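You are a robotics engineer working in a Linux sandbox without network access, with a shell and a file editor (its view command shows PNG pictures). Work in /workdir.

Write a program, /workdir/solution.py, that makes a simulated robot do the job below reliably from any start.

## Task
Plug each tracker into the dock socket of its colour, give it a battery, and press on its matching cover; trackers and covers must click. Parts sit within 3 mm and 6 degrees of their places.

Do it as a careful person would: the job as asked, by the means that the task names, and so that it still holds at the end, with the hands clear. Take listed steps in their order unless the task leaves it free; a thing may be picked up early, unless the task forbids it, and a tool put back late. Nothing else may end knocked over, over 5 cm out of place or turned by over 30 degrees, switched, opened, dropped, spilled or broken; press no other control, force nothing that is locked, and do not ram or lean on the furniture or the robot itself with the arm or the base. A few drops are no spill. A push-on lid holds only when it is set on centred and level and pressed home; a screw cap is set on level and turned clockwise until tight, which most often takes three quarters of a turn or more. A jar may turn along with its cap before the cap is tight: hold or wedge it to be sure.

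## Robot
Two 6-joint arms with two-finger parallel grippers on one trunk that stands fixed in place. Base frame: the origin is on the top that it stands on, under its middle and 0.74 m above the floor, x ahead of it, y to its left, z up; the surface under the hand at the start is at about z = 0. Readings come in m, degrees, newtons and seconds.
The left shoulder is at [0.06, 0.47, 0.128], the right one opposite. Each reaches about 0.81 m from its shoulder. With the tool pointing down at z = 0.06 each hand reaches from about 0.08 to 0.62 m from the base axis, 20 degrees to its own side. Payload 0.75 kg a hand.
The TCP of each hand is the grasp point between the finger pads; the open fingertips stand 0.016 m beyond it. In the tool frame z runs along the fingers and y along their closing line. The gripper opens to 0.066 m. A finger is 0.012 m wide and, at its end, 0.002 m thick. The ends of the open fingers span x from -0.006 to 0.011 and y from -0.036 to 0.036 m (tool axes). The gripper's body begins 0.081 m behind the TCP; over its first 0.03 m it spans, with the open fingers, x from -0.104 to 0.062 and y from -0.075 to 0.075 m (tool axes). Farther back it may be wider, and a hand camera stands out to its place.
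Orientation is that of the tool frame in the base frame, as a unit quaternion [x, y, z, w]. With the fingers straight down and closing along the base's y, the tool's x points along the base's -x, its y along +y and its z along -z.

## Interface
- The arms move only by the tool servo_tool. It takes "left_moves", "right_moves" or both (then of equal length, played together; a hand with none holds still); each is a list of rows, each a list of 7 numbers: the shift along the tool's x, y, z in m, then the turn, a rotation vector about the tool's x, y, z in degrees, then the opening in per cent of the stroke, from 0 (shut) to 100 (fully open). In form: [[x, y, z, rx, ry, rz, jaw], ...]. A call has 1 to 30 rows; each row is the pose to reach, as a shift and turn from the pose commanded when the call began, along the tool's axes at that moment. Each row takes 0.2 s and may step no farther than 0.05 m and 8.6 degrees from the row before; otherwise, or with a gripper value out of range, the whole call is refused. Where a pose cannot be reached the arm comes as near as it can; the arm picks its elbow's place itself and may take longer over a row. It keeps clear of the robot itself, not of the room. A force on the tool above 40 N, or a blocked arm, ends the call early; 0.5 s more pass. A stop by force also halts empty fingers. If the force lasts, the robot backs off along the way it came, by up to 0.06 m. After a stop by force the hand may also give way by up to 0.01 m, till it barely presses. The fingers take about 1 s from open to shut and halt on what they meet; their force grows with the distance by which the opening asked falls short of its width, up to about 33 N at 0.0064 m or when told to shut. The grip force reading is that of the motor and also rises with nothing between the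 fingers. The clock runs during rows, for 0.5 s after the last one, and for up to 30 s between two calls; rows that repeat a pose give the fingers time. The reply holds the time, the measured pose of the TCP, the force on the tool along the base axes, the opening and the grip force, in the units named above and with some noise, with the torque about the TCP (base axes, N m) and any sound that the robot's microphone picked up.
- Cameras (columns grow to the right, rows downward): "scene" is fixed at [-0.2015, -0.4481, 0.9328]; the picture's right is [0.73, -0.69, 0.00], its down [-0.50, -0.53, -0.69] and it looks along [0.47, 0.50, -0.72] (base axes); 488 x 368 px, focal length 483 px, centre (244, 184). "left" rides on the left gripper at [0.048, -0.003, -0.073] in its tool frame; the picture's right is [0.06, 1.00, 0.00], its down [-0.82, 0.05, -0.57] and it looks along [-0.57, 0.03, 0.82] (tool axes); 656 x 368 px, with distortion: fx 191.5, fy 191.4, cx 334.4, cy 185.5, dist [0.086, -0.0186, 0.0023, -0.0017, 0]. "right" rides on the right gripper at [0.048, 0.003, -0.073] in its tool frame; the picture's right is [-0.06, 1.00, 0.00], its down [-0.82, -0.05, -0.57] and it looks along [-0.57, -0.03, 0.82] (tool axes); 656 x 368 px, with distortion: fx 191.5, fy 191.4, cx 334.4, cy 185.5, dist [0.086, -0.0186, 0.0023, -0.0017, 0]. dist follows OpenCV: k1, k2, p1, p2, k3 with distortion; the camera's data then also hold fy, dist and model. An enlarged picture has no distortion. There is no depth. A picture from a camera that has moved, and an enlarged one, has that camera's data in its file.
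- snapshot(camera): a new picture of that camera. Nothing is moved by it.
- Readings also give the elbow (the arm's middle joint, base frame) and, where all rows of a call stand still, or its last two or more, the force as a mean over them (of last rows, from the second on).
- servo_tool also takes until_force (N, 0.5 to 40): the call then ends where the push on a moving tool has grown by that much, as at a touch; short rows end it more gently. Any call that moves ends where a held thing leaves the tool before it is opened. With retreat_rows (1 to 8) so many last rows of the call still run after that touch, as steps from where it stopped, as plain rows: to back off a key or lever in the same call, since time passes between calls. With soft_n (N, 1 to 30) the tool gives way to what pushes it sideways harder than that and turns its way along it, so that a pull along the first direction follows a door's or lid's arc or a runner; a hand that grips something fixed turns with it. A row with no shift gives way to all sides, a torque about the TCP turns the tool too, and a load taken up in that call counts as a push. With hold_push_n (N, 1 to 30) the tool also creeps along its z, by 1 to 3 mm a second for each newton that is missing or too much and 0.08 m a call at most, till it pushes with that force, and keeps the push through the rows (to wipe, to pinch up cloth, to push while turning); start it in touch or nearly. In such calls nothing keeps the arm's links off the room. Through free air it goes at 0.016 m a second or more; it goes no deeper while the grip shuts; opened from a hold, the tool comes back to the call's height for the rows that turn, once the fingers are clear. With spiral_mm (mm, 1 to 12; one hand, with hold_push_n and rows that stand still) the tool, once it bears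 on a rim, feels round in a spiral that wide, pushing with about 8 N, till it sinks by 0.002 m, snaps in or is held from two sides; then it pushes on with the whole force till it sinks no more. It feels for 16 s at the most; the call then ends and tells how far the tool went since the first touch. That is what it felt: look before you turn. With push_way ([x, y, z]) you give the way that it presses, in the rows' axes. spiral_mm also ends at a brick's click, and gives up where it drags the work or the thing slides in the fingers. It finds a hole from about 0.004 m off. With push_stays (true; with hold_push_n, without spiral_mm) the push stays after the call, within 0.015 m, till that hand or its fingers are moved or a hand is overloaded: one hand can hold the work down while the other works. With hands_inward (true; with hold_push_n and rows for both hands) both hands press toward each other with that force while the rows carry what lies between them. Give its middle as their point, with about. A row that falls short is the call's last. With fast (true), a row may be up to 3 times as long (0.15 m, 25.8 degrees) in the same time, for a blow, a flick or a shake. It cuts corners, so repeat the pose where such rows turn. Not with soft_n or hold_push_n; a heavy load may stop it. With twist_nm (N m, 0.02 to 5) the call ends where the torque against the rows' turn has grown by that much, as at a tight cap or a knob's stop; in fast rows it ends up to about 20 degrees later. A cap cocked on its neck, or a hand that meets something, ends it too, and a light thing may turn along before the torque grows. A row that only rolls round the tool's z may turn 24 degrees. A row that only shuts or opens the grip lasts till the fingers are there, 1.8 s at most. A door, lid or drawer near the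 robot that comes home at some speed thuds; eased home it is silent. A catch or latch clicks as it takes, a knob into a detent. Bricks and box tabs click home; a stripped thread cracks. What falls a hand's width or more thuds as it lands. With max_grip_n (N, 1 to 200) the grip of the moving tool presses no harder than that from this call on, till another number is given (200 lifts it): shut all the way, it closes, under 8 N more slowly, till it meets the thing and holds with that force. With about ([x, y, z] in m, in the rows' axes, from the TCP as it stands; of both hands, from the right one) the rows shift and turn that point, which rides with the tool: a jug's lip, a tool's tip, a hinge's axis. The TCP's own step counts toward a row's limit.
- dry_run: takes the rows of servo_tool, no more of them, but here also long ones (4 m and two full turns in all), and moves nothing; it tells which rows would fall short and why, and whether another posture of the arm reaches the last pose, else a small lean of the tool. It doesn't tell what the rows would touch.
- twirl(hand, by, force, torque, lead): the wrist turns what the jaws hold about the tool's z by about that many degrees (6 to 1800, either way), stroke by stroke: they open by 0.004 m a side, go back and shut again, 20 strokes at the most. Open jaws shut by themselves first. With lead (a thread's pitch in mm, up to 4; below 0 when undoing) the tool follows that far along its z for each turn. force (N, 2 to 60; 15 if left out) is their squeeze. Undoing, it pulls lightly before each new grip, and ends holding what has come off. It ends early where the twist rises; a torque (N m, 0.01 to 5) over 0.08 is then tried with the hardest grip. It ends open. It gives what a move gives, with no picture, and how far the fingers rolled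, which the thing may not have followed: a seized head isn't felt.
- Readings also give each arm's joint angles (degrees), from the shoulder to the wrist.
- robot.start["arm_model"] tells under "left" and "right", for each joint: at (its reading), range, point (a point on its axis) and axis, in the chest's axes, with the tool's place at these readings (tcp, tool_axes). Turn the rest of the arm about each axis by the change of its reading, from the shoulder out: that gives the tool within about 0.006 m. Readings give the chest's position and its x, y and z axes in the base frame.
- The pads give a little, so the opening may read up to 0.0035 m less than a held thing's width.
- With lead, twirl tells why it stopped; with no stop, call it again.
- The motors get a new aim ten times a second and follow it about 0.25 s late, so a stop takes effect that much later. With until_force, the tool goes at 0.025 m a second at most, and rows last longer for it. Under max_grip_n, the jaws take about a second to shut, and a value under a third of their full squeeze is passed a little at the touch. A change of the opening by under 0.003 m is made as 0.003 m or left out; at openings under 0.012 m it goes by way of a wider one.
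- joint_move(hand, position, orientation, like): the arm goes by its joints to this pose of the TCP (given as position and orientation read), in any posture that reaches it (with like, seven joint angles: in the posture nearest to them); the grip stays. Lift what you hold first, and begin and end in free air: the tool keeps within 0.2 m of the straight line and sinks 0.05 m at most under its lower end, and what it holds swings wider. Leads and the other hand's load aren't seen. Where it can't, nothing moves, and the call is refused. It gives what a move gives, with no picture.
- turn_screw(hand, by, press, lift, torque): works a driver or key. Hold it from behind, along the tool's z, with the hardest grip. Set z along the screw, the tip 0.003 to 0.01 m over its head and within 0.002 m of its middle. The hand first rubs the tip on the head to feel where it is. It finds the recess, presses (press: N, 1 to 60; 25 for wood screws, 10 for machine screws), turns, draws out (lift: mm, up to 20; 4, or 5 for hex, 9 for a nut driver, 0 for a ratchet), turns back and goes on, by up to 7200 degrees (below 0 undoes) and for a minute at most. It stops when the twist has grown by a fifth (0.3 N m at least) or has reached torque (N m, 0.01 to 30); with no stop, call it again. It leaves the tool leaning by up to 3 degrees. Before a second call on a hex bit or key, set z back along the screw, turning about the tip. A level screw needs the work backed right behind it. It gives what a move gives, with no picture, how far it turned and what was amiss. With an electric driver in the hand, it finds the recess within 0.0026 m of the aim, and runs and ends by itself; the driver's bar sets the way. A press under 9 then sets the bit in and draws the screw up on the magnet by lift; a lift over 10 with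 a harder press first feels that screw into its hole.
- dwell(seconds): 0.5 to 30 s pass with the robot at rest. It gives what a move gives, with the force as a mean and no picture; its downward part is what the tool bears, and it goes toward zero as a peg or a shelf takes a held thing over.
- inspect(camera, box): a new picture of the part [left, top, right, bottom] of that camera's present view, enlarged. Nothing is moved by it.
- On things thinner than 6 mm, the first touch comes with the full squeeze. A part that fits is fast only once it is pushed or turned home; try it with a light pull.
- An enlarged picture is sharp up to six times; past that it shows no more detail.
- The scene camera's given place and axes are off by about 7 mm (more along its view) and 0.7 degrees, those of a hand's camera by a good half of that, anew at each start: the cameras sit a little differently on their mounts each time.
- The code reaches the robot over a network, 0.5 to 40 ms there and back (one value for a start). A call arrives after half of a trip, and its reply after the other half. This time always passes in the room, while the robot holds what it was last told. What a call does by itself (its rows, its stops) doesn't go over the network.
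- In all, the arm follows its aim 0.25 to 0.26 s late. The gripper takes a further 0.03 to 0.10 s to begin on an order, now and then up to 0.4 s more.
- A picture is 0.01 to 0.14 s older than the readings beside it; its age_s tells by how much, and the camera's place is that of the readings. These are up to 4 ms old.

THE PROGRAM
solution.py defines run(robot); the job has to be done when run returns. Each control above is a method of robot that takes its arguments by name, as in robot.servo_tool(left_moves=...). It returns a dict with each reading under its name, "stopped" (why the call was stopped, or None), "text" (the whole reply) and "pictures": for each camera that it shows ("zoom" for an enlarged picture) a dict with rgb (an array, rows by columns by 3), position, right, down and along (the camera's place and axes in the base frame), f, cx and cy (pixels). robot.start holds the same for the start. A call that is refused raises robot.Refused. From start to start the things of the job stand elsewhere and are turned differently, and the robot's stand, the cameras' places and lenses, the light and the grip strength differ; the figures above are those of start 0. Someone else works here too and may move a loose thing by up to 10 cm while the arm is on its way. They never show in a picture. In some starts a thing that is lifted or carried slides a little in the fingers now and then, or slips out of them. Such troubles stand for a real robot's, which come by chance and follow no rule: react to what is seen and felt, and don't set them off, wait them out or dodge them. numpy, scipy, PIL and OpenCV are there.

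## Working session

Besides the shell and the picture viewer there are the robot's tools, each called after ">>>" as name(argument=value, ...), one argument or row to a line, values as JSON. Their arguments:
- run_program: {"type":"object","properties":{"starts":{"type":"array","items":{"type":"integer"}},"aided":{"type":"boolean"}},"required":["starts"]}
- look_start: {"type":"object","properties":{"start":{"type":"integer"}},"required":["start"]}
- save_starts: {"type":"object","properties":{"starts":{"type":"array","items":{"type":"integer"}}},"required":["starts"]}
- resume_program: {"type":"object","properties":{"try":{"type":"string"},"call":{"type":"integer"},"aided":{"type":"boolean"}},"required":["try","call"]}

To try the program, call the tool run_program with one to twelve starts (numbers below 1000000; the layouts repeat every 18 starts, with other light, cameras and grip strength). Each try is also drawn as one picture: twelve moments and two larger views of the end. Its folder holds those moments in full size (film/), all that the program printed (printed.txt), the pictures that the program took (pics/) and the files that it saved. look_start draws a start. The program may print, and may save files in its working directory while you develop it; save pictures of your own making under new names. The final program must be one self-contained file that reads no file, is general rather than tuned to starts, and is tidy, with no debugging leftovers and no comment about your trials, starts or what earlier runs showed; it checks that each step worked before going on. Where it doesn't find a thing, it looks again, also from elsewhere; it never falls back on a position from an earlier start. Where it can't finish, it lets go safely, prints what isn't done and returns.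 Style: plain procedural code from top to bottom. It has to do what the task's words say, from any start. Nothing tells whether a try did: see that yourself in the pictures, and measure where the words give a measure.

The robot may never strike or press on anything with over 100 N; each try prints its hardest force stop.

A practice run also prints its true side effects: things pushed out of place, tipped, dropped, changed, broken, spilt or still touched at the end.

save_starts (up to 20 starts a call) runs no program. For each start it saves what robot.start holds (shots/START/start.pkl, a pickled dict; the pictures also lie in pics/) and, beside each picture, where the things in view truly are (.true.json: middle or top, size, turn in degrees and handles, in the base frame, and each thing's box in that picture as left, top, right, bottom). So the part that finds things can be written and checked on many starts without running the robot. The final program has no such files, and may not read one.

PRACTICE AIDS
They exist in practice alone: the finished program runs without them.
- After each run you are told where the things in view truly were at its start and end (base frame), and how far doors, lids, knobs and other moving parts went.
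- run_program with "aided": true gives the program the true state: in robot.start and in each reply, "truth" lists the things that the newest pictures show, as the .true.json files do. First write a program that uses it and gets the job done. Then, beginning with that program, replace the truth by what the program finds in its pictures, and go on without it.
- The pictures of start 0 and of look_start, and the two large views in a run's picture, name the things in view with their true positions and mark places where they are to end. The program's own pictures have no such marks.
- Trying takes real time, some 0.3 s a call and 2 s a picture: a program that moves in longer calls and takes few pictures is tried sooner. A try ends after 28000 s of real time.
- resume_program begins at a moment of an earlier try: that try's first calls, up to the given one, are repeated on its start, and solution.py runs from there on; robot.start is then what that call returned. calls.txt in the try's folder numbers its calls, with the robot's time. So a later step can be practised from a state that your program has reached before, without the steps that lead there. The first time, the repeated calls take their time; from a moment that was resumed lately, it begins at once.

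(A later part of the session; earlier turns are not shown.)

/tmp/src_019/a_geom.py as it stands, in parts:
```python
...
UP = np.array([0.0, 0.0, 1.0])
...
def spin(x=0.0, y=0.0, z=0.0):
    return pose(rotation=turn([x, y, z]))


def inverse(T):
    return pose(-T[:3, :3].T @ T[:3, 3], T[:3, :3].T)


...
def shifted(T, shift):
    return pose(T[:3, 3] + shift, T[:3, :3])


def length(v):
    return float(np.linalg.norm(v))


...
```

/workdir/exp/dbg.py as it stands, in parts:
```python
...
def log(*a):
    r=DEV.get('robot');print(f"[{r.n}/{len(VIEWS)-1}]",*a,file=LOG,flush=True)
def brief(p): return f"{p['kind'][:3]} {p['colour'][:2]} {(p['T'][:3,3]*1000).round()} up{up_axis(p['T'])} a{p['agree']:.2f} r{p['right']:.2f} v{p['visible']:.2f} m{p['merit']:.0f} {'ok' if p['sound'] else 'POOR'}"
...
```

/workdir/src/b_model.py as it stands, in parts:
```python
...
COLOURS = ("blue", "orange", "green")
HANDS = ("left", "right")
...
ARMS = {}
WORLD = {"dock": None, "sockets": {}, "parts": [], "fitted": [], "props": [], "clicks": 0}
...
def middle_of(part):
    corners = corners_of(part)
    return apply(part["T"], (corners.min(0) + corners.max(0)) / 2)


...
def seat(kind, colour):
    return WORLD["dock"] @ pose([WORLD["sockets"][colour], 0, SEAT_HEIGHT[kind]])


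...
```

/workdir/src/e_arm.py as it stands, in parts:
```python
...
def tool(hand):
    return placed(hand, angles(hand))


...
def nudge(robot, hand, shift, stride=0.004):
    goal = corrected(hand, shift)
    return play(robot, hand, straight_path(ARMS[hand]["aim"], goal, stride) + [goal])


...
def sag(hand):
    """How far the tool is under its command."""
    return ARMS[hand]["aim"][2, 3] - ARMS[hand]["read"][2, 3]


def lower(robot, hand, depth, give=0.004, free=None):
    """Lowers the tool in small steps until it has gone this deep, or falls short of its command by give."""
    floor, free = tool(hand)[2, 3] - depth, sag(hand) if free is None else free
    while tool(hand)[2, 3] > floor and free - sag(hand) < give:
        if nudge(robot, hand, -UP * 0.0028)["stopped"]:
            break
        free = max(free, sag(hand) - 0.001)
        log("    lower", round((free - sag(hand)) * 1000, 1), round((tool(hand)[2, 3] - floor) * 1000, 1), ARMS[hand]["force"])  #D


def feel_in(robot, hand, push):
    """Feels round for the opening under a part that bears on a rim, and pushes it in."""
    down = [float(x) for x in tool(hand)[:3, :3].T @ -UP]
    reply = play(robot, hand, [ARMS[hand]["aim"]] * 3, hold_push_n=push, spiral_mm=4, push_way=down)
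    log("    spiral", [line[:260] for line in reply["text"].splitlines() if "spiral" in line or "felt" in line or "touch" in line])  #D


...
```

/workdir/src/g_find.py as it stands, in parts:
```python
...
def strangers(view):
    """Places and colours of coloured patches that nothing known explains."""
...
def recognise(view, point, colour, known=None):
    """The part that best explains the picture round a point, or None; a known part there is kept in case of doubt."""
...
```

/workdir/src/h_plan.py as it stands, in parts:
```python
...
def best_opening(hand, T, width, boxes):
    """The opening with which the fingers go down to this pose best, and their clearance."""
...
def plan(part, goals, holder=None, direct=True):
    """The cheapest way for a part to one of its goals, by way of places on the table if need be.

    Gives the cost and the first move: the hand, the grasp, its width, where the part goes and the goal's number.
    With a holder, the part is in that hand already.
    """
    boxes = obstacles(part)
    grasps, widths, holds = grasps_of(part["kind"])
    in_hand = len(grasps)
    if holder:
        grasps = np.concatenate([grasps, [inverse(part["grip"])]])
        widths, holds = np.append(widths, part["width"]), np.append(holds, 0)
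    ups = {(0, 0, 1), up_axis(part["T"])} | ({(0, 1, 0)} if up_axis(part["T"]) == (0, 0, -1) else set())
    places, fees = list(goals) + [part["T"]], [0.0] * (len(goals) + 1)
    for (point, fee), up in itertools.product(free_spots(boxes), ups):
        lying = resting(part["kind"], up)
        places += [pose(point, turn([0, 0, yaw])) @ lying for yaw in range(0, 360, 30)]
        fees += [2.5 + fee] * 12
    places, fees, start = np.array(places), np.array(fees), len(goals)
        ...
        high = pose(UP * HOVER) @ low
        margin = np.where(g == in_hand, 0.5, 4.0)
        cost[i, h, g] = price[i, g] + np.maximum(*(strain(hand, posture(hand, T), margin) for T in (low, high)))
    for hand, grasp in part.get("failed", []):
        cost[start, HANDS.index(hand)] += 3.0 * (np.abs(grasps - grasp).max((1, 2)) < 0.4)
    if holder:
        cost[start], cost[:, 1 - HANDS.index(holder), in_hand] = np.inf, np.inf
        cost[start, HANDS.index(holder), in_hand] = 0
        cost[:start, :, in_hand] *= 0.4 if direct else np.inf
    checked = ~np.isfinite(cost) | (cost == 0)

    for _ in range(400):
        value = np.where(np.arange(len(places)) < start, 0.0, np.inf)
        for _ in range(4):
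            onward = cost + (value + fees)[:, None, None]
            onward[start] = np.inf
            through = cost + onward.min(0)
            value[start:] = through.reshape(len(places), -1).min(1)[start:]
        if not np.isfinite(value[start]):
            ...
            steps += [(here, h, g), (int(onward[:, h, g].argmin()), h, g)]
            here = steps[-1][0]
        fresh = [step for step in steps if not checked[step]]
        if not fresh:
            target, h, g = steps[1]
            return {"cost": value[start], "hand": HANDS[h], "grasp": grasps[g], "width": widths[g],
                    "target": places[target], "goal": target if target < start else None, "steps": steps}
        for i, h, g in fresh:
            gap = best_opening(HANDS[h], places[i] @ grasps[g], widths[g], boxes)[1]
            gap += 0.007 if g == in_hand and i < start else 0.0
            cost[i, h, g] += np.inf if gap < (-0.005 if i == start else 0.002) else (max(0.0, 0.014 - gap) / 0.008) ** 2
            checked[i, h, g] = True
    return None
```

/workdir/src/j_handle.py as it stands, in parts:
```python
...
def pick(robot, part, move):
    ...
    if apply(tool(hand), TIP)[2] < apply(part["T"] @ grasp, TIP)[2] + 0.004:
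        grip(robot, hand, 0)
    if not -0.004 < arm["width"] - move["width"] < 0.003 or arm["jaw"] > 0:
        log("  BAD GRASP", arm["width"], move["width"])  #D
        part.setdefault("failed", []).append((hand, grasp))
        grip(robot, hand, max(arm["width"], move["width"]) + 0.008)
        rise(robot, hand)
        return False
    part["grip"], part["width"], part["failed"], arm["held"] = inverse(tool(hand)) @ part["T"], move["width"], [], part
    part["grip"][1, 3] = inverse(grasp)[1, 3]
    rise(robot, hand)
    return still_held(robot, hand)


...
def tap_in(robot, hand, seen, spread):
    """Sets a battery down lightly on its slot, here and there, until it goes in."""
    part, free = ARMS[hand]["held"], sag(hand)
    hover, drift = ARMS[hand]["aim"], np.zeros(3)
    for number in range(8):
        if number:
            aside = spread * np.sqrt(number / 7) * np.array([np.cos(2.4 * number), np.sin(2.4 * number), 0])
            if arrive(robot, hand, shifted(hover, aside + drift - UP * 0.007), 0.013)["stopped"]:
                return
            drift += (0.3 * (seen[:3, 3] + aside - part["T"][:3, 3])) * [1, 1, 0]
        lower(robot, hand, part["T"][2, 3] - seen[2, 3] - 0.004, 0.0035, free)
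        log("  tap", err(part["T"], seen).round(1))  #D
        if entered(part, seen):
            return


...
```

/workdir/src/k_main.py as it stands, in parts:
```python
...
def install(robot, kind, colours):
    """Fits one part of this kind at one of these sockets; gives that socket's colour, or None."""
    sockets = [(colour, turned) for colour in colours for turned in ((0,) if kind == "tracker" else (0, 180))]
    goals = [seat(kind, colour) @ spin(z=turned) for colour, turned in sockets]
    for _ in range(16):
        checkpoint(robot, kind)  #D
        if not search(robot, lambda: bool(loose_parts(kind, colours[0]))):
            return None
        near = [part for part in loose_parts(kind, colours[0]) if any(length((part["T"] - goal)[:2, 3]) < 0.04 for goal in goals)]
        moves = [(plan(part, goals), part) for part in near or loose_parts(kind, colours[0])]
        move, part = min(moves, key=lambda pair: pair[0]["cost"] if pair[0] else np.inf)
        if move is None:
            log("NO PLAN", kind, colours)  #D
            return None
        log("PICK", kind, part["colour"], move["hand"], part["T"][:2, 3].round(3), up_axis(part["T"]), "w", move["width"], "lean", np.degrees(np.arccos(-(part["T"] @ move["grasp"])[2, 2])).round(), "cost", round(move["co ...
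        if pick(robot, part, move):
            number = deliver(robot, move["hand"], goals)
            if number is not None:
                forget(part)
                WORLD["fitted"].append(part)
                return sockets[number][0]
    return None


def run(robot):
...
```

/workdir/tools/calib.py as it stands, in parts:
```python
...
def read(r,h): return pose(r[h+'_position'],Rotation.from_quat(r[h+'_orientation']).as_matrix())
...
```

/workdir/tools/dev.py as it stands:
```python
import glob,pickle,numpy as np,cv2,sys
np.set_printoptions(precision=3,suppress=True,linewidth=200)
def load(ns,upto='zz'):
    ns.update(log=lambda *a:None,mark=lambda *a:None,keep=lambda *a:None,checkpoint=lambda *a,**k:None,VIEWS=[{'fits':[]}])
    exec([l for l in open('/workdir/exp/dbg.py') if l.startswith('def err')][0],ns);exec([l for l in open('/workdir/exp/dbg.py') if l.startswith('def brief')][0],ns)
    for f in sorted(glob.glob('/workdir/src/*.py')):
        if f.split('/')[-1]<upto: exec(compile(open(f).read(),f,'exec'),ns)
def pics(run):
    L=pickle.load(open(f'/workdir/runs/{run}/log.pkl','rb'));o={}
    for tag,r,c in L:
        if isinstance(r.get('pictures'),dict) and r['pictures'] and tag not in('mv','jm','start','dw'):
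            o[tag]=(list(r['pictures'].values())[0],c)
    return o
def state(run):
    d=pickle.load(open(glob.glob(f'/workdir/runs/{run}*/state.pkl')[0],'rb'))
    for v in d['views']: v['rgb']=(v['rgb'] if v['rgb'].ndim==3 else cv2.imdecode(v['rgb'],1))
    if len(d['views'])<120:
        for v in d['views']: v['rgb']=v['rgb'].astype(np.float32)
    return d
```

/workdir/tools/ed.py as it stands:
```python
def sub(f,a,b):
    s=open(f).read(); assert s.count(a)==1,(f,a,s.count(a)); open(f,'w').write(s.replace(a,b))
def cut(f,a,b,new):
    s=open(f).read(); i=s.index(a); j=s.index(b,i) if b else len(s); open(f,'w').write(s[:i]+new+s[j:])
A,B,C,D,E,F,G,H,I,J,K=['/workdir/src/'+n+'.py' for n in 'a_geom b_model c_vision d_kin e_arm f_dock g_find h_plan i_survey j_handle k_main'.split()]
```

```bash
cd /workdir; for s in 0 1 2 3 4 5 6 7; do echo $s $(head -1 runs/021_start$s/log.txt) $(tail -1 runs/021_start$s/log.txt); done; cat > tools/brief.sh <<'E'
#!/bin/bash
# brief.sh run [from to] : main events of a log
grep -v "settle\|  lower\|  down\|dock view\|recognise\|  close\|  seat \|  press" runs/$1*/log.txt | sed 's/  */ /g; s/\[ /[/g; s/ \]/]/g; s/\.049600000000000005/.05/; s/up(0, 0, 1) //' | awk -F'[[/]' -v a=${2:-0} -v b=${3:-99999} '$2>=a && $2<=b' | cut -c1-${4:-170}
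E
chmod +x tools/brief.sh; tools/brief.sh 021_start5 | grep -n "PICK battery" | head -3; tools/brief.sh 021_start5 | awk '/PICK battery/{f=1} f' | head -60
```

```text
0 [0/-1] variant 0 [794/227] real 3315 cpu 830
1 [0/-1] variant 0 [934/254] real 2454 cpu 458
2 [0/-1] variant 0 [909/258] real 3301 cpu 805
3 [0/-1] variant 0 [919/255] real 3308 cpu 774
4 [0/-1] variant 0 [847/235] real 3301 cpu 796
5 [0/-1] variant 0 [723/211] real 3320 cpu 854
6 [0/-1] variant 0 [858/229] real 2882 cpu 611
7 [0/-1] variant 0 [768/223] real 3314 cpu 839
76:[339/102] PICK battery yellow right [0.32 -0.19] (0, 0, 1) w 0.0296 lean 0.0 cost 0.3 1
81:[366/109] PICK battery yellow right [0.18 -0.1] (0, 0, 1) w 0.0296 lean 0.0 cost 0.0 1
86:[390/116] PICK battery yellow right [0.18 -0.1] (0, 0, 1) w 0.0296 lean 0.0 cost 0.0 1
[339/102] PICK battery yellow right [0.32 -0.19] (0, 0, 1) w 0.0296 lean 0.0 cost 0.3 1
[353/106] grip bat ye [319. -187. 52.] a0.85 r0.96 v0.85 m552 ok [-0.7 -0.6 -0.4 0.6 -0.3 0.3] 0.0288
[353/106] deliver None [0.18 -0.1 0.] 2.5
[356/107] grip bat ye [182. -96. 52.] a0.68 r0.96 v0.84 m553 ok [0.5 0.1 -1.2 -0.1 0.2 0.1] 0.0288
[359/109] grip bat ye [181. -100. 17.] a0.72 r0.97 v0.83 m535 ok [0. 0. -0.2 -0.4 -0.2 -0.2] 0.0288
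[366/109] PICK battery yellow right [0.18 -0.1] (0, 0, 1) w 0.0296 lean 0.0 cost 0.0 1
[378/113] grip bat ye [180. -100. 52.] a0.65 r0.95 v0.85 m539 ok [0.3 -0.3 -0.8 0. -0.1 0.6] 0.0288
[378/113] deliver None [0.18 -0.1 0.] 2.5
[380/114] grip bat ye [180. -102. 48.] a0.67 r0.95 v0.84 m531 ok [0. -0. -0. -0. -0. 0.] 0.0288
[383/116] grip bat ye [181. -101. 16.] a0.65 r0.96 v0.84 m532 ok [-0. -0. 0. 0.1 -0. 0.] 0.0288
[390/116] PICK battery yellow right [0.18 -0.1] (0, 0, 1) w 0.0296 lean 0.0 cost 0.0 1
[403/120] grip bat ye [180. -99. 51.] a0.70 r0.95 v0.84 m542 ok [0.3 -0.4 -1.3 -0.1 -0.2 0.2] 0.0288
[403/120] deliver None [0.18 -0.1 0.] 2.5
[405/121] grip bat ye [180. -101. 49.] a0.65 r0.96 v0.84 m529 ok [-0. -0. 0. 0.1 0. 0.1] 0.0288
[408/123] grip bat ye [182. -101. 15.] a0.65 r0.95 v0.84 m523 ok [0. -0. -0. 0.1 -0. 0.] 0.0288
[415/123] PICK battery yellow right [0.18 -0.1] (0, 0, 1) w 0.0296 lean 0.0 cost 0.0 1
[427/127] grip bat ye [179. -101. 51.] a0.69 r0.96 v0.81 m526 ok [0.6 -0.3 -0.8 0.2 -0.3 0.7] 0.0288
[427/127] deliver None [0.18 -0.1 0.] 2.5
[429/128] grip bat ye [179. -101. 49.] a0.66 r0.94 v0.82 m505 ok [-0. 0. 0. -0.1 0. -0.] 0.0288
[432/130] grip bat ye [180. -101. 15.] a0.70 r0.94 v0.82 m504 ok [0. -0. -0. 0.2 -0. 0.1] 0.0288
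[439/130] PICK battery yellow right [0.18 -0.1] (0, 0, 1) w 0.0296 lean 0.0 cost 0.0 1
[452/134] grip bat ye [182. -99. 52.] a0.70 r0.96 v0.83 m527 ok [0.4 -0.3 -0.8 -0.2 -0.2 -0.2] 0.0288
[452/134] deliver None [0.18 -0.1 0.] 2.5
[454/135] grip bat ye [180. -100. 51.] a0.68 r0.95 v0.83 m514 ok [-0. -0. 0.1 0.1 0.1 0.1] 0.0288
[457/137] grip bat ye [181. -102. 14.] a0.66 r0.95 v0.83 m512 ok [0. -0. -0.1 0.2 -0. 0.1] 0.0288
[464/137] PICK battery yellow right [0.18 -0.1] (0, 0, 1) w 0.0296 lean 0.0 cost 0.0 1
[476/141] grip bat ye [180. -99. 50.] a0.67 r0.96 v0.84 m546 ok [0.5 -0.4 -1.3 -0.1 -0.4 0.4] 0.0288
[476/141] deliver None [0.18 -0.1 0.] 2.5
[478/142] grip bat ye [181. -100. 49.] a0.66 r0.93 v0.84 m507 ok [-0. -0. 0. 0.1 0. 0.1] 0.0288
[481/144] grip bat ye [181. -100. 16.] a0.74 r0.95 v0.84 m534 ok [0. 0. 0. -0.3 -0. -0.1] 0.0288
[488/144] PICK battery yellow right [0.18 -0.1] (0, 0, 1) w 0.0296 lean 0.0 cost 0.0 1
[501/148] grip bat ye [182. -100. 51.] a0.67 r0.96 v0.83 m545 ok [0.4 -0.3 -0.9 0. -0.1 0.4] 0.0288
[501/148] deliver None [0.18 -0.1 0.] 2.5
[503/149] grip bat ye [179. -101. 49.] a0.67 r0.96 v0.84 m525 ok [-0. -0. 0.1 0.1 0.1 0.1] 0.0288
[506/151] grip bat ye [181. -101. 15.] a0.69 r0.96 v0.84 m523 ok [0. -0. -0. -0.1 -0. -0.] 0.0288
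[513/151] PICK battery yellow right [0.18 -0.1] (0, 0, 1) w 0.0296 lean 0.0 cost 0.0 1
[526/155] grip bat ye [179. -99. 50.] a0.69 r0.97 v0.84 m556 ok [0.6 -0.3 -0.8 -0.2 -0.2 -0.2] 0.0288
[526/155] deliver None [0.18 -0.1 0.] 2.5
[528/156] grip bat ye [182. -102. 50.] a0.68 r0.95 v0.84 m523 ok [-0. -0. 0.1 0.1 0.1 0.1] 0.0288
[531/158] grip bat ye [181. -101. 15.] a0.67 r0.95 v0.83 m523 ok [-0. 0. 0. -0. -0. 0.] 0.0288
[538/158] PICK battery yellow right [0.18 -0.1] (0, 0, 1) w 0.0296 lean 0.0 cost 0.0 1
[550/162] grip bat ye [179. -99. 53.] a0.74 r0.95 v0.84 m516 ok [0.5 -0.3 -0.9 -0.2 -0.2 0.1] 0.0288
[550/162] deliver None [0.18 -0.1 0.] 2.5
[552/163] grip bat ye [180. -101. 51.] a0.65 r0.95 v0.84 m527 ok [0. -0. -0. 0.3 0. 0.1] 0.0288
[555/165] grip bat ye [179. -101. 15.] a0.65 r0.96 v0.83 m528 ok [0. 0. -0. -0. -0. -0.] 0.0288
[563/165] PICK battery yellow right [0.18 -0.1] (0, 0, 1) w 0.0296 lean 0.0 cost 0.0 1
[575/169] grip bat ye [178. -98. 51.] a0.73 r0.96 v0.84 m544 ok [0.6 -0.2 -1. -0.3 -0.2 -0.] 0.0288
[575/169] deliver None [0.18 -0.1 0.] 2.5
[577/170] grip bat ye [180. -101. 50.] a0.66 r0.95 v0.84 m522 ok [-0. -0. 0.1 0.1 0.1 0.1] 0.0288
[580/172] grip bat ye [180. -100. 17.] a0.71 r0.95 v0.84 m523 ok [0. 0. -0. -0.1 -0. -0.] 0.0288
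[587/172] PICK battery yellow right [0.18 -0.1] (0, 0, 1) w 0.0296 lean 0.0 cost 0.0 1
[599/176] grip bat ye [179. -99. 50.] a0.65 r0.96 v0.84 m557 ok [0.4 -0.4 -1.3 -0.1 -0.2 0.] 0.0288
[599/176] deliver None [0.18 -0.1 0.] 2.5
[601/177] grip bat ye [178. -101. 48.] a0.67 r0.95 v0.84 m527 ok [-0. -0. 0.1 -0. 0. -0.] 0.0288
[604/179] grip bat ye [182. -100. 17.] a0.66 r0.95 v0.84 m529 ok [0. -0. -0. 0.2 -0. 0.1] 0.0288
[611/179] PICK battery yellow right [0.18 -0.1] (0, 0, 1) w 0.0296 lean 0.0 cost 0.0 1
[624/183] grip bat ye [181. -97. 51.] a0.74 r0.96 v0.83 m543 ok [0.5 -0.2 -1. -0.3 -0.2 0.2] 0.0288
[624/183] deliver None [0.18 -0.1 0.] 2.5
[626/184] grip bat ye [179. -99. 51.] a0.68 r0.96 v0.83 m522 ok [-0. -0. 0.1 0.1 0.1 0.] 0.0288
[629/186] grip bat ye [179. -100. 16.] a0.68 r0.95 v0.83 m515 ok [0. -0. -0. 0.1 -0. 0.] 0.0288
```

```bash
cd /workdir && for s in 0 1 2 3 4 5 6 7; do echo == $s; tools/brief.sh 021_start$s 0 9999 200 | grep "stands\|felt\|tap\|spiral\|heard\|seated\|LOST\|BAD\|NO \|stopped" | sed 's/ ok / /; s/v1.00 m[0-9]*//; s/!! heard: snap/SNAP/' | cut -c1-200| awk '/tap/{printf "%s", " T" $3 "," $4 "," $5; next} {print}' ; done | head -190
```

```text
== 0
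[150/55] stands at [0.8 -0.2 1. -0.3 0.1 -0.6]
[152/55] SNAP
[156/56] seated tra bl [337. 130. 33.] a0.82 r0.98  [-0.4 0.2 -1.7 -0.3 -0.5 -0.6]
[211/70] stands at [0.9 -1. 0.4 -0.2 -0. 0.]
[213/70] SNAP
[217/71] seated tra or [337. 45. 35.] a1.00 r0.95  [1.4 -0.5 0.7 -0.8 -3.2 -0.1]
[309/95] stands at [0.6 0.3 1.3 -0. -0.5 -0.]
[312/95] SNAP
[316/96] seated tra gr [334. -39. 34.] a0.93 r0.93  [0.3 0.6 -0.7 0.5 0.8 0.2]
 T[1.,-0.6,2.2[780/223] seated bat ye [337. 130. 45.] a1.00 r0.96  [-0.2 -0.2 -2.1 -0.1 -1.4 -0.8]
== 1
[134/52] stands at [1. -1.6 11.7 -0.5 -0.2 -0.5]
[135/52] SNAP stopped in row 3 (left hand): it sank and bears again, or is held from
[135/52] spiral ['the left tool went since the first touch: [-0.0011, 0.0031, -0.0126]']
[135/52] felt to [0.4 1. -0.9 -1.8 -1.5 -0.1]
[139/53] seated tra bl [343. 33. 34.] a1.00 r0.98  [1.3 -0.7 -0.6 -0.6 -3.3 -0.3]
[198/67] stands at [0.3 0.3 0.8 -0.2 -0.2 -0.]
[201/67] SNAP
[205/68] seated tra or [342. -51. 34.] a0.98 r0.93  [1. 0.7 -1.1 0. 0.6 0.1]
[294/90] stands at [0.2 1.1 0.5 0.6 0.2 0.3]
[297/90] SNAP
[301/91] seated tra gr [342. -136. 34.] a0.97 r0.96  [1.1 0.4 -1. 0.4 -2.6 -0.2]
 T[0.1,0.5,2.8[364/106] seated bat ye [341. 33. 44.] a0.98 r0.96  [-0.2 -0.6 -2.4 -0.4 -1.4 -0.3]
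 T[0.8,0.2,2.8[835/233] seated bat ye [342. -52. 44.] a0.87 r0.94  [0.4 -0.1 -2.4 -0.4 1.4 0.5]
[867/241] stands at [0.7 0.4 6.5 -0.3 -0.2 0.4]
[868/241] SNAP stopped in row 3 (left hand): it sank and bears again, or is held from
[868/241] spiral ['the left tool went since the first touch: [-0.0006, 0.0014, -0.0079]']
[868/241] felt to [0.7 0.7 -1.6 -2.1 -2. -1.6]
[872/242] seated cov bl [342. 33. 59.] a1.00 r0.99  [-0. -0.1 0.1 0.2 -0.5 -1.6]
[903/250] stands at [0.9 -1.6 4.6 -0.6 -0.5 0.3]
[904/250] !! stopped in row 3 (left hand): the force on the tool passed its limit a
[904/250] spiral ['the left tool went since the first touch: [0.0005, 0.0002, -0.0005]']
[904/250] felt to [1.4 -1.5 3.8 -0.4 -0.5 -0.1]
[925/253] stands at [1.4 0.3 2.6 -0. 0. 0.1]
[928/253] SNAP
[932/254] seated cov or [341. -52. 60.] a1.00 r1.00  [-0.1 -0.8 1.6 -1.6 0.1 0.]
== 2
[149/56] stands at [1.1 -0.6 0.5 -0.2 -0.3 -0.]
[152/56] SNAP
[156/57] seated tra bl [331. 85. 34.] a0.99 r0.98  [1.8 -0. -0.4 -0.4 -4. -0.2]
[244/79] stands at [0.5 0.6 1.1 0.3 -0.1 0.]
[249/79] SNAP
[253/80] seated tra or [330. 0. 34.] a0.99 r0.95  [0.5 0. -0.5 0.2 0.6 0.2]
[333/101] stands at [0.4 0.1 0.9 0.5 0. 0.1]
[335/101] SNAP
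[339/102] seated tra gr [330. -84. 34.] a0.99 r0.91  [0.7 0.2 -0.3 0.5 0.5 0.3]
 T[0.1,-0.2,5.1[436/125] seated bat ye [331. -0. 45.] a0.69 r0.91  [2.5 -0.7 -1.7 0.3 -2.1 0.2]
== 3
[164/61] stands at [0.6 -0.2 12.2 -0.2 0.2 -0.]
[165/61] !! stopped in row 3 (left hand): it sank and bears again, or is held from
[165/61] spiral ['the left tool went since the first touch: [-0.0026, 0.0008, -0.0111]']
[165/61] felt to [-1.6 -0.4 1. -3.1 -0.9 -0.8]
[171/61] SNAP
[175/62] seated tra bl [283. 85. 34.] a0.93 r0.99  [2. -0.2 -0.3 -1.3 -4.1 0.7]
[267/84] stands at [0.8 0.2 12.1 -0.3 0.2 0.1]
[268/84] !! stopped in row 3 (left hand): it sank and bears again, or is held from
[268/84] spiral ['the left tool went since the first touch: [-0.0027, 0.0007, -0.0112]']
[268/84] felt to [-1.3 -0.1 1.3 -3.2 -1. -0.7]
[280/85] seated tra or [283. 0. 35.] a1.00 r0.96  [1.7 -0.1 0.6 -0.4 -4.2 1.]
[294/85] SNAP
[297/86] seated tra or [283. -0. 34.] a1.00 r0.96  [1.6 -0.4 -0.7 -1.4 -4. 0.6]
[380/107] stands at [0.5 0.6 1. 0.1 -0.1 -0.4]
[381/107] SNAP
[385/108] seated tra gr [281. -84. 34.] a0.99 r0.91  [0.1 0.5 -0.5 -0. 0.7 -0.4]
 T[0.8,0.7,6.8[751/208] seated bat ye [282. -84. 46.] a0.91 r0.94  [0.8 0.5 -0.8 -1. -1.1 -0.5]
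== 4
[122/47] stands at [-0.6 -0.3 0.6 0.4 0.3 -0.6]
[124/47] SNAP
[128/48] seated tra bl [331. 138. 34.] a0.93 r0.98  [1.4 0.1 -0.4 0.3 -3.1 -0.3]
[208/69] stands at [-0.6 0. 0.8 0.3 0.3 -0.1]
[213/69] SNAP
[217/70] seated tra or [331. 53. 35.] a1.00 r0.95  [1.7 0.1 0.2 0.1 -3.4 -0.1]
[286/85] stands at [-0.9 -0.4 0.9 0. 0.3 0.2]
[290/85] SNAP
[294/86] seated tra gr [331. -31. 35.] a1.00 r0.95  [1.2 0.8 -0.1 0.8 -3.9 -0.3]
 T[-0.6,0.1,2.8[431/122] seated bat ye [330. 53. 45.] a1.00 r0.97  [0.3 0.3 -1.8 0. -1.2 -0.1]
 T[0.3,0.2,2.9[816/228] seated bat ye [331. 138. 45.] a0.68 r0.93  [1.8 -0.2 -2. -0. -1.6 -0.2]
== 5
[126/49] stands at [0.9 -0.1 0.5 -0.1 0.2 0.1]
[128/49] SNAP
[132/50] seated tra bl [337. 83. 33.] a0.84 r0.98  [0.3 0. -1.8 -0.3 -2.1 -0.1]
[232/75] stands at [0.4 0.1 0.8 -0.1 -0.1 0.1]
[238/75] SNAP
[242/76] seated tra or [337. -1. 34.] a1.00 r0.97  [1.4 0.7 -0.2 0.1 -4.2 -0.3]
[331/101] stands at [0.6 -0.1 0.9 -0.5 -0.8 0.2]
[335/101] SNAP
[339/102] seated tra gr [335. -86. 35.] a0.69 r0.96  [0.1 0.3 0.3 0.1 -0.5 -0.]
== 6
[149/55] stands at [0.7 0.8 0.4 0.1 0.1 0.2]
[153/55] SNAP
[157/56] seated tra bl [282. 81. 34.] a1.00 r0.97  [1.8 0.6 -0.1 0.6 -4.3 -0.3]
[220/71] stands at [0.7 0.9 0.8 0.2 -0.3 -0.3]
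[222/71] SNAP
[226/72] seated tra or [281. -4. 34.] a1.00 r0.96  [1.5 0.2 -0.6 0.2 -3.9 -0.5]
[313/94] stands at [1. 1.4 1.1 1.2 -0.5 0.]
[315/94] SNAP
[319/95] seated tra gr [278. -90. 33.] a0.81 r0.96  [-0.5 0.1 -1.5 -0.1 -0.4 0.2]
 T[0.8,0.1,3.3[428/124] seated bat ye [279. -89. 45.] a0.65 r0.96  [0.5 0.7 -1.7 0.2 0.7 0.1]
[473/138] !! stopped in row 8 (right hand): the held thing left the tool; the comma
[475/138] LOST 0.0 [0.14 -0.1 0.05]
 T[0.6,0.2,2.6[547/156] seated bat ye [282. -4. 46.] a0.81 r0.98  [2.1 0.2 -1. -0.1 -2.4 0.]
 T[0.6,0.6,1.5[712/199] seated bat ye [280. 80. 44.] a1.00 r0.97  [-0. -0.3 -2.2 -0. -1.3 0.1]
[750/207] stands at [0.4 0.6 0.9 -0.2 -0.1 -0.2]
[751/207] SNAP
[755/208] seated cov gr [280. -89. 59.] a0.83 r0.99  [1.5 0.7 0.9 0.6 -2.2 -0.9]
[793/216] stands at [0.5 0.4 5.5 0. -0.1 -0.1]
[794/216] spiral ['the left tool went since the first touch: [0.0033, 0.0012, -0.0013]']
[794/216] felt to [4. 1.1 4.3 -0.8 -0.7 -2.5]
[813/219] stands at [0.6 -0.3 6.1 -0.4 -0.4 -0.]
[814/219] SNAP stopped in row 3 (left hand): it sank and bears again, or is held from
[814/219] spiral ['the left tool went since the first touch: [0.0002, 0.002, -0.006]']
[814/219] felt to [1.3 0.9 0.1 -2.1 -1.7 -0.4]
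[818/220] seated cov or [280. -4. 59.] a0.99 r1.00  [0.1 0.2 0.2 0.1 -0.5 -0.5]
[851/228] stands at [0.1 0.3 4.9 -0.1 0.2 -0.1]
[852/228] SNAP stopped in row 3 (left hand): it sank and bears again, or is held from
[852/228] spiral ['the left tool went since the first touch: [-0.0002, 0.0012, -0.0068]']
[852/228] felt to [0.5 0.5 -1.9 -2.6 -1.3 0.2]
[856/229] seated cov bl [280. 81. 58.] a0.99 r1.00  [-0.1 0.4 -0.3 0.3 0.1 -0.1]
== 7
[124/48] stands at [0.5 0.4 0.4 0.4 0.1 -0.1]
[127/48] SNAP
[131/49] seated tra bl [286. 35. 34.] a1.00 r0.96  [0.3 0.5 -0.9 0.2 0.6 0.1]
[213/70] stands at [0.4 0.2 0.7 -0.4 -0.3 0.7]
[218/70] SNAP
[222/71] seated tra or [286. -51. 33.] a0.97 r0.95  [0.5 0.4 -1.3 0.4 0.7 0.6]
[246/78] !! stopped in row 2 (left hand): the force on the tool passed its limit a
[305/92] stands at [0.5 0.4 0.9 0.2 0.1 0.4]
[307/92] SNAP
[311/93] seated tra gr [287. -135. 34.] a0.89 r0.94  [0.7 0.6 -0.9 0.5 0.6 0.5]
 T[0.,-0.2,3.4[345/104] seated bat ye [288. -51. 44.] a0.79 r0.99  [1.9 -0.2 -2.1 -0. -1.7 0.5]
```

```bash
cd /workdir && awk -F'[[/]' '$2>=222 && $2<=262' runs/021_start7/log.txt | sed 's/  */ /g' | cut -c1-150; grep -n "^794\|^ *794" runs/021_start6/calls.txt | cut -c1-600; head -3 runs/021_start6/calls.txt | cut -c1-300; tools/brief.sh 021_start6 460 520; tools/brief.sh 021_start1 364 934 | grep PICK | uniq -c -f1 | cut -c1-120
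```

```text
[222/71] seated tra or [286. -51. 33.] up(0, 0, 1) a0.97 r0.95 v1.00 m1648 ok [ 0.5 0.4 -1.3 0.4 0.7 0.6]
[222/71] PICK tracker green left [0.2 0.38] (0, 1, 0) w 0.049600000000000005 lean 10.0 cost 7.1 3
[225/72] recognise tra gr [197. 383. 15.] up(0, 1, 0) a0.99 r0.96 v1.00 m2618 ok [2618, 2618, 1580, 1438, 1590, 1444, 1371, 2618] [ 0.6 0.1 -0.8 0.4 0
[227/73] settle [-0.6 1. -7.3] [ 0. -0. -0.]
[228/73] settle [-1.1 -0.9 -1. ] [ 0. 0. -0.]
[229/74] close tra gr [197. 383. 15.] up(0, 1, 0) a0.96 r0.96 v1.00 m2603 ok [-0. -0.1 -0. -0.3 -0.1 -0.1]
[229/74] down [ -1.1 -1. -11.1] [ 1.9 -1.3 7.7]
[230/74] down [ 0.5 -0.6 -8.5] [3.1 0.6 7.2]
[231/74] down [ 0. 0.6 -3.2] [3.1 0.3 9.3]
[232/74] down [ 0.1 0.9 -0.7] [ 2.5 -0.5 8.2]
[235/75] grip tra gr [195. 382. 64.] up(0, 1, 0) a0.90 r0.96 v0.90 m2372 ok [ 0.5 -0.5 0.2 -0. -0.2 0. ] 0.049
[235/75] deliver None [0.21 0.32 0.01] 7.1
[237/76] grip tra gr [211. 316. 64.] up(0, 1, 0) a0.90 r0.97 v0.90 m2427 ok [-0. 0. 0. -0.3 -0.1 -0.2] 0.049
[240/78] grip tra gr [210. 316. 31.] up(0, 1, 0) a0.88 r0.97 v0.90 m2437 ok [ 0. -0. -0. 0. 0. -0.] 0.049
[240/78] settle [ 1.7 0.7 -9.5] [ 0.2 -0.3 0.9]
[241/78] settle [-0. -0.2 -1.6] [-0. 0. -0.]
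[242/78] lower -0.5 12.7 [ 2.4 -0.6 7.6]
[243/78] lower 0.2 10.6 [ 1.3 -1.6 7.5]
[244/78] lower 0.5 8.1 [ 2.8 1.4 15.8]
[245/78] lower 3.1 8.0 [ 3.3 2.1 24.8]
[246/78] !! stopped in row 2 (left hand): the force on the tool passed its limit a
[248/78] PICK tracker green left [0.21 0.32] (0, 1, 0) w 0.049600000000000005 lean 50.0 cost 4.5 2
[251/79] recognise tra gr [213. 315. 15.] up(0, 1, 0) a0.69 r0.83 v1.00 m1770 ok [1770, 1769, 1474, 1474, 1036, 724, 1029, 1770] [-0.5 0.3 0.7 -0.2 0.
[253/80] settle [-0.5 1.4 -3.3] [-0. 0. 0.]
[254/80] settle [ 0.5 -1. -1.2] [0. 0. 0.]
[255/81] close tra gr [213. 315. 15.] up(0, 1, 0) a0.66 r0.86 v1.00 m1890 ok [ 0.1 0.2 0.3 -0.1 0.2 -0.3]
[255/81] down [ 0.6 -0.8 -10.9] [ 4.1 -1.9 6.3]
[256/81] down [-0.6 -0.4 -7.7] [4.5 0.6 6.5]
[257/81] down [ 0. 0.5 -3.5] [ 4.7 -0.7 6.8]
[258/81] down [ 0.3 0.2 -0.4] [ 5.5 -0.6 5.8]
[261/82] grip tra gr [214. 316. 62.] up(0, 1, 0) a0.51 r0.92 v0.88 m1690 ok [ 1.4 -0.6 0.2 0. 1.2 -0. ] 0.0493
[261/82] deliver None [ 0.12 -0.16 0.01] 3.3
794:794 1623.1 s servo_tool
1 3.4 s servo_tool
2 6.9 s servo_tool
3 6.9 s inspect
[467/135] grip bat ye [142. -99. 50.] a0.68 r0.97 v0.83 m553 ok [0.6 -0.4 -1. 0.2 -0.9 0.1] 0.0288
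[467/135] deliver None [0.14 -0.1 0.] 2.5
[469/136] grip bat ye [140. -101. 50.] a0.65 r0.97 v0.83 m539 ok [0. -0. -0. 0. -0. 0.] 0.0288
[472/138] grip bat ye [140. -100. 16.] a0.69 r0.97 v0.83 m543 ok [-0. 0. 0.1 -0.1 0. -0.] 0.0288
[473/138] !! stopped in row 8 (right hand): the held thing left the tool; the comma
[475/138] LOST 0.0 [0.14 -0.1 0.05]
[479/140] PICK battery yellow left [0.15 -0.09] (0, 0, 1) w 0.0296 lean 0.0 cost 0.0 1
[494/144] grip bat ye [152. -83. 36.] a0.80 r0.95 v0.85 m542 ok [-0.5 -0.8 -0.1 -0.1 -0.6 -0.1] 0.0288
[494/144] deliver None [0.48 0.32 0.] 2.5
[498/145] grip bat ye [475. 317. 51.] a0.77 r0.96 v0.85 m541 ok [-0. 0.1 0.1 -0.4 0. -0.2] 0.0288
[501/147] grip bat ye [475. 321. 13.] a0.75 r0.95 v0.85 m559 ok [-0. -0. 0. 0.1 0. 0.] 0.0288
[509/147] PICK battery yellow left [0.48 0.32] (0, 0, 1) w 0.0296 lean 0.0 cost 0.0 1
      1 [364/106] PICK battery yellow right [0.18 -0.29] (0, 0, 1) w 0.0296 lean 0.0 cost 0.0 1
      8 [391/113] PICK battery yellow right [0.2 0.] (0, 0, 1) w 0.0296 lean 0.0 cost 0.0 1
      1 [597/169] PICK battery yellow right [0.2 -0.] (0, 0, 1) w 0.0296 lean 0.0 cost 0.0 1
      8 [622/176] PICK battery yellow right [0.2 0.] (0, 0, 1) w 0.0296 lean 0.0 cost 0.0 1
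      1 [835/233] PICK cover blue left [0.48 0.21] (0, 0, 1) w 0.05 lean 0.0 cost 0.0 1
      1 [872/242] PICK cover orange left [0.4 0.28] (0, 0, 1) w 0.0275 lean 10.0 cost 2.1 1
```

```bash
cd /workdir && python3 - <<'E'
exec(open('/workdir/tools/ed.py').read())
sub(H,'''    if holder:
        cost[start], cost''','''    checked = np.zeros(cost.shape, bool)
    if holder:
        checked[start] = True
        cost[start], cost''')
sub(H,'''    checked = ~np.isfinite(cost) | (cost == 0)
''','')
sub(H,'''            gap = best_opening(HANDS[h], places[i] @ grasps[g], widths[g], boxes)[1]
''','''            gap = best_opening(HANDS[h], shifted(places[i], UP * 0.01 * (i < start)) @ grasps[g], widths[g], boxes)[1]
''')
sub(H,"cost[:start, :, in_hand] *= 0.4 if direct else np.inf","cost[:start, :, in_hand] = 0.4 * cost[:start, :, in_hand] if direct else np.inf")
sub(J,'''part["grip"], part["width"], part["failed"], arm["held"] = inverse(tool(hand)) @ part["T"], move["width"], [], part''','''part["grip"], part["width"], arm["held"] = inverse(tool(hand)) @ part["T"], move["width"], part''')
sub(K,'''                return sockets[number][0]
''','''                return sockets[number][0]
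            if move["goal"] is not None:
                part.setdefault("failed", []).append((move["hand"], move["grasp"]))
''')
cut(E,'def lower(','def feel_in(','''def lower(robot, hand, depth, give=0.004, free=None):
    """Lowers the tool in small steps until it has gone this deep, or bears on something and falls short by about give."""
    arm, floor = ARMS[hand], tool(hand)[2, 3] - depth
    most, least = free or (sag(hand), arm["force"][2])
    while tool(hand)[2, 3] > floor and most - sag(hand) < give and arm["force"][2] - least < 2000 * give:
        if nudge(robot, hand, -UP * 0.0028)["stopped"]:
            break
        most, least = max(most, sag(hand) - 0.001), max(least, min(arm["force"][2], least + 1.0))
        log("    lower", round((most - sag(hand)) * 1000, 1), round((tool(hand)[2, 3] - floor) * 1000, 1), arm["force"])  #D


''')
sub(J,'part, free = ARMS[hand]["held"], sag(hand)','part, free = ARMS[hand]["held"], (sag(hand), ARMS[hand]["force"][2])')
sub(E,'''    log("    spiral", [line[:260] for line in reply["text"].splitlines() if "spiral" in line or "felt" in line or "touch" in line])  #D''','''    log("    spiral", [line[:260] for line in reply["text"].splitlines() if not line.startswith(("left", "right", "chest", "t:"))])  #D''')
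E
cat > /tmp/p.py <<'E'
exec(open('/workdir/tools/dev.py').read());load(globals())
import time,cProfile,pstats
d=pickle.load(open('/workdir/runs/021_start5/ck_339.pkl','rb'));ARMS.update(d['ARMS']);WORLD.update(d['WORLD'])
goals=[seat('battery',c)@spin(z=t) for c in COLOURS for t in (0,180)]
pr=cProfile.Profile()
for p in WORLD['parts']:
    g=goals if p['kind']=='battery' else [seat('cover',p['colour'])@spin(z=t) for t in (0,180)]
    t=time.time();pr.enable();m=plan(p,g);pr.disable();print(p['kind'],m['cost'],m['goal'],m['hand'],m['width'],len(m['steps']),round(time.time()-t,2))
    q=dict(p,grip=inverse(m['grasp']),width=m['width']);WORLD['parts']=[q if x is p else x for x in WORLD['parts']];m=plan(q,g,m['hand']);print('   held',m['cost'],m['goal'])
pstats.Stats(pr).sort_stats('tottime').print_stats(5)
S=state('021_start5');V=S['views']
for i in (103,104,105,106):
    v=V[i];v['rgb']=v['rgb'].astype(np.float32);WORLD['parts']=v['parts'];WORLD['fitted']=v['fitted'];print(v['tag'],v['rgb'].shape)
v=V[103];p=[p for p in v['parts'] if p['kind']=='battery' and length(p['T'][:2,3]-[0.32,-0.19])<0.02][0];WORLD['parts']=v['parts']
pr=cProfile.Profile();pr.enable();recognise(v,middle_of(p),'yellow',p);pr.disable();pstats.Stats(pr).sort_stats('cumtime').print_stats(10)
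t=time.time();strangers(V[104]);print('strangers',time.time()-t)
E
python3 /tmp/p.py | grep -v "^$" | cut -c1-150
```

```text
cover 0.6112557316854748 1 left 0.049600000000000005 2 0.41
   held 0.2238347190728149 1
battery 0.8808871037760957 3 right 0.0296 2 0.25
   held 0.0 2
battery 0.8302550012891529 3 right 0.0296 2 0.24
   held 0.0 2
battery 1.5153141742569876 2 right 0.0296 2 0.25
   held 0.2238347190728149 2
cover 3.2148621924798213e-06 0 left 0.049600000000000005 2 0.19
   held 0.0 0
cover 9.154646966204181e-05 0 right 0.049600000000000005 2 0.19
   held 0.0 0
         647302 function calls in 1.533 seconds
   Ordered by: internal time
   List reduced from 165 to 5 due to restriction <5>
   ncalls  tottime  percall  cumtime  percall filename:lineno(function)
        6    0.358    0.060    1.533    0.256 /workdir/src/h_plan.py:196(plan)
       68    0.208    0.003    0.319    0.005 /workdir/src/d_kin.py:45(joints)
    12967    0.203    0.000    0.203    0.000 {method 'reduce' of 'numpy.ufunc' objects}
      552    0.087    0.000    0.094    0.000 /workdir/src/d_kin.py:23(axis_turns)
confirm (373, 656, 3)
notice (373, 656, 3)
pick (373, 656, 3)
measure_grip (373, 656, 3)
         256190 function calls (256187 primitive calls) in 2.943 seconds
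   Ordered by: cumulative time
   List reduced from 242 to 10 due to restriction <10>
   ncalls  tottime  percall  cumtime  percall filename:lineno(function)
        1    0.000    0.000    2.943    2.943 /workdir/src/g_find.py:153(recognise)
        8    0.002    0.000    2.677    0.335 /workdir/src/g_find.py:120(weigh)
        8    0.027    0.003    2.613    0.327 /workdir/src/c_vision.py:139(fit)
      339    0.720    0.002    2.445    0.007 /workdir/src/a_geom.py:97(first_hit)
       64    0.032    0.001    2.294    0.036 /workdir/src/c_vision.py:66(visible_edges)
    28491    1.573    0.000    1.573    0.000 {method 'reduce' of 'numpy.ufunc' objects}
    12600    0.007    0.000    0.790    0.000 {method 'max' of 'numpy.ndarray' objects}
    12379    0.006    0.000    0.776    0.000 {method 'min' of 'numpy.ndarray' objects}
strangers 0.21149086952209473
```

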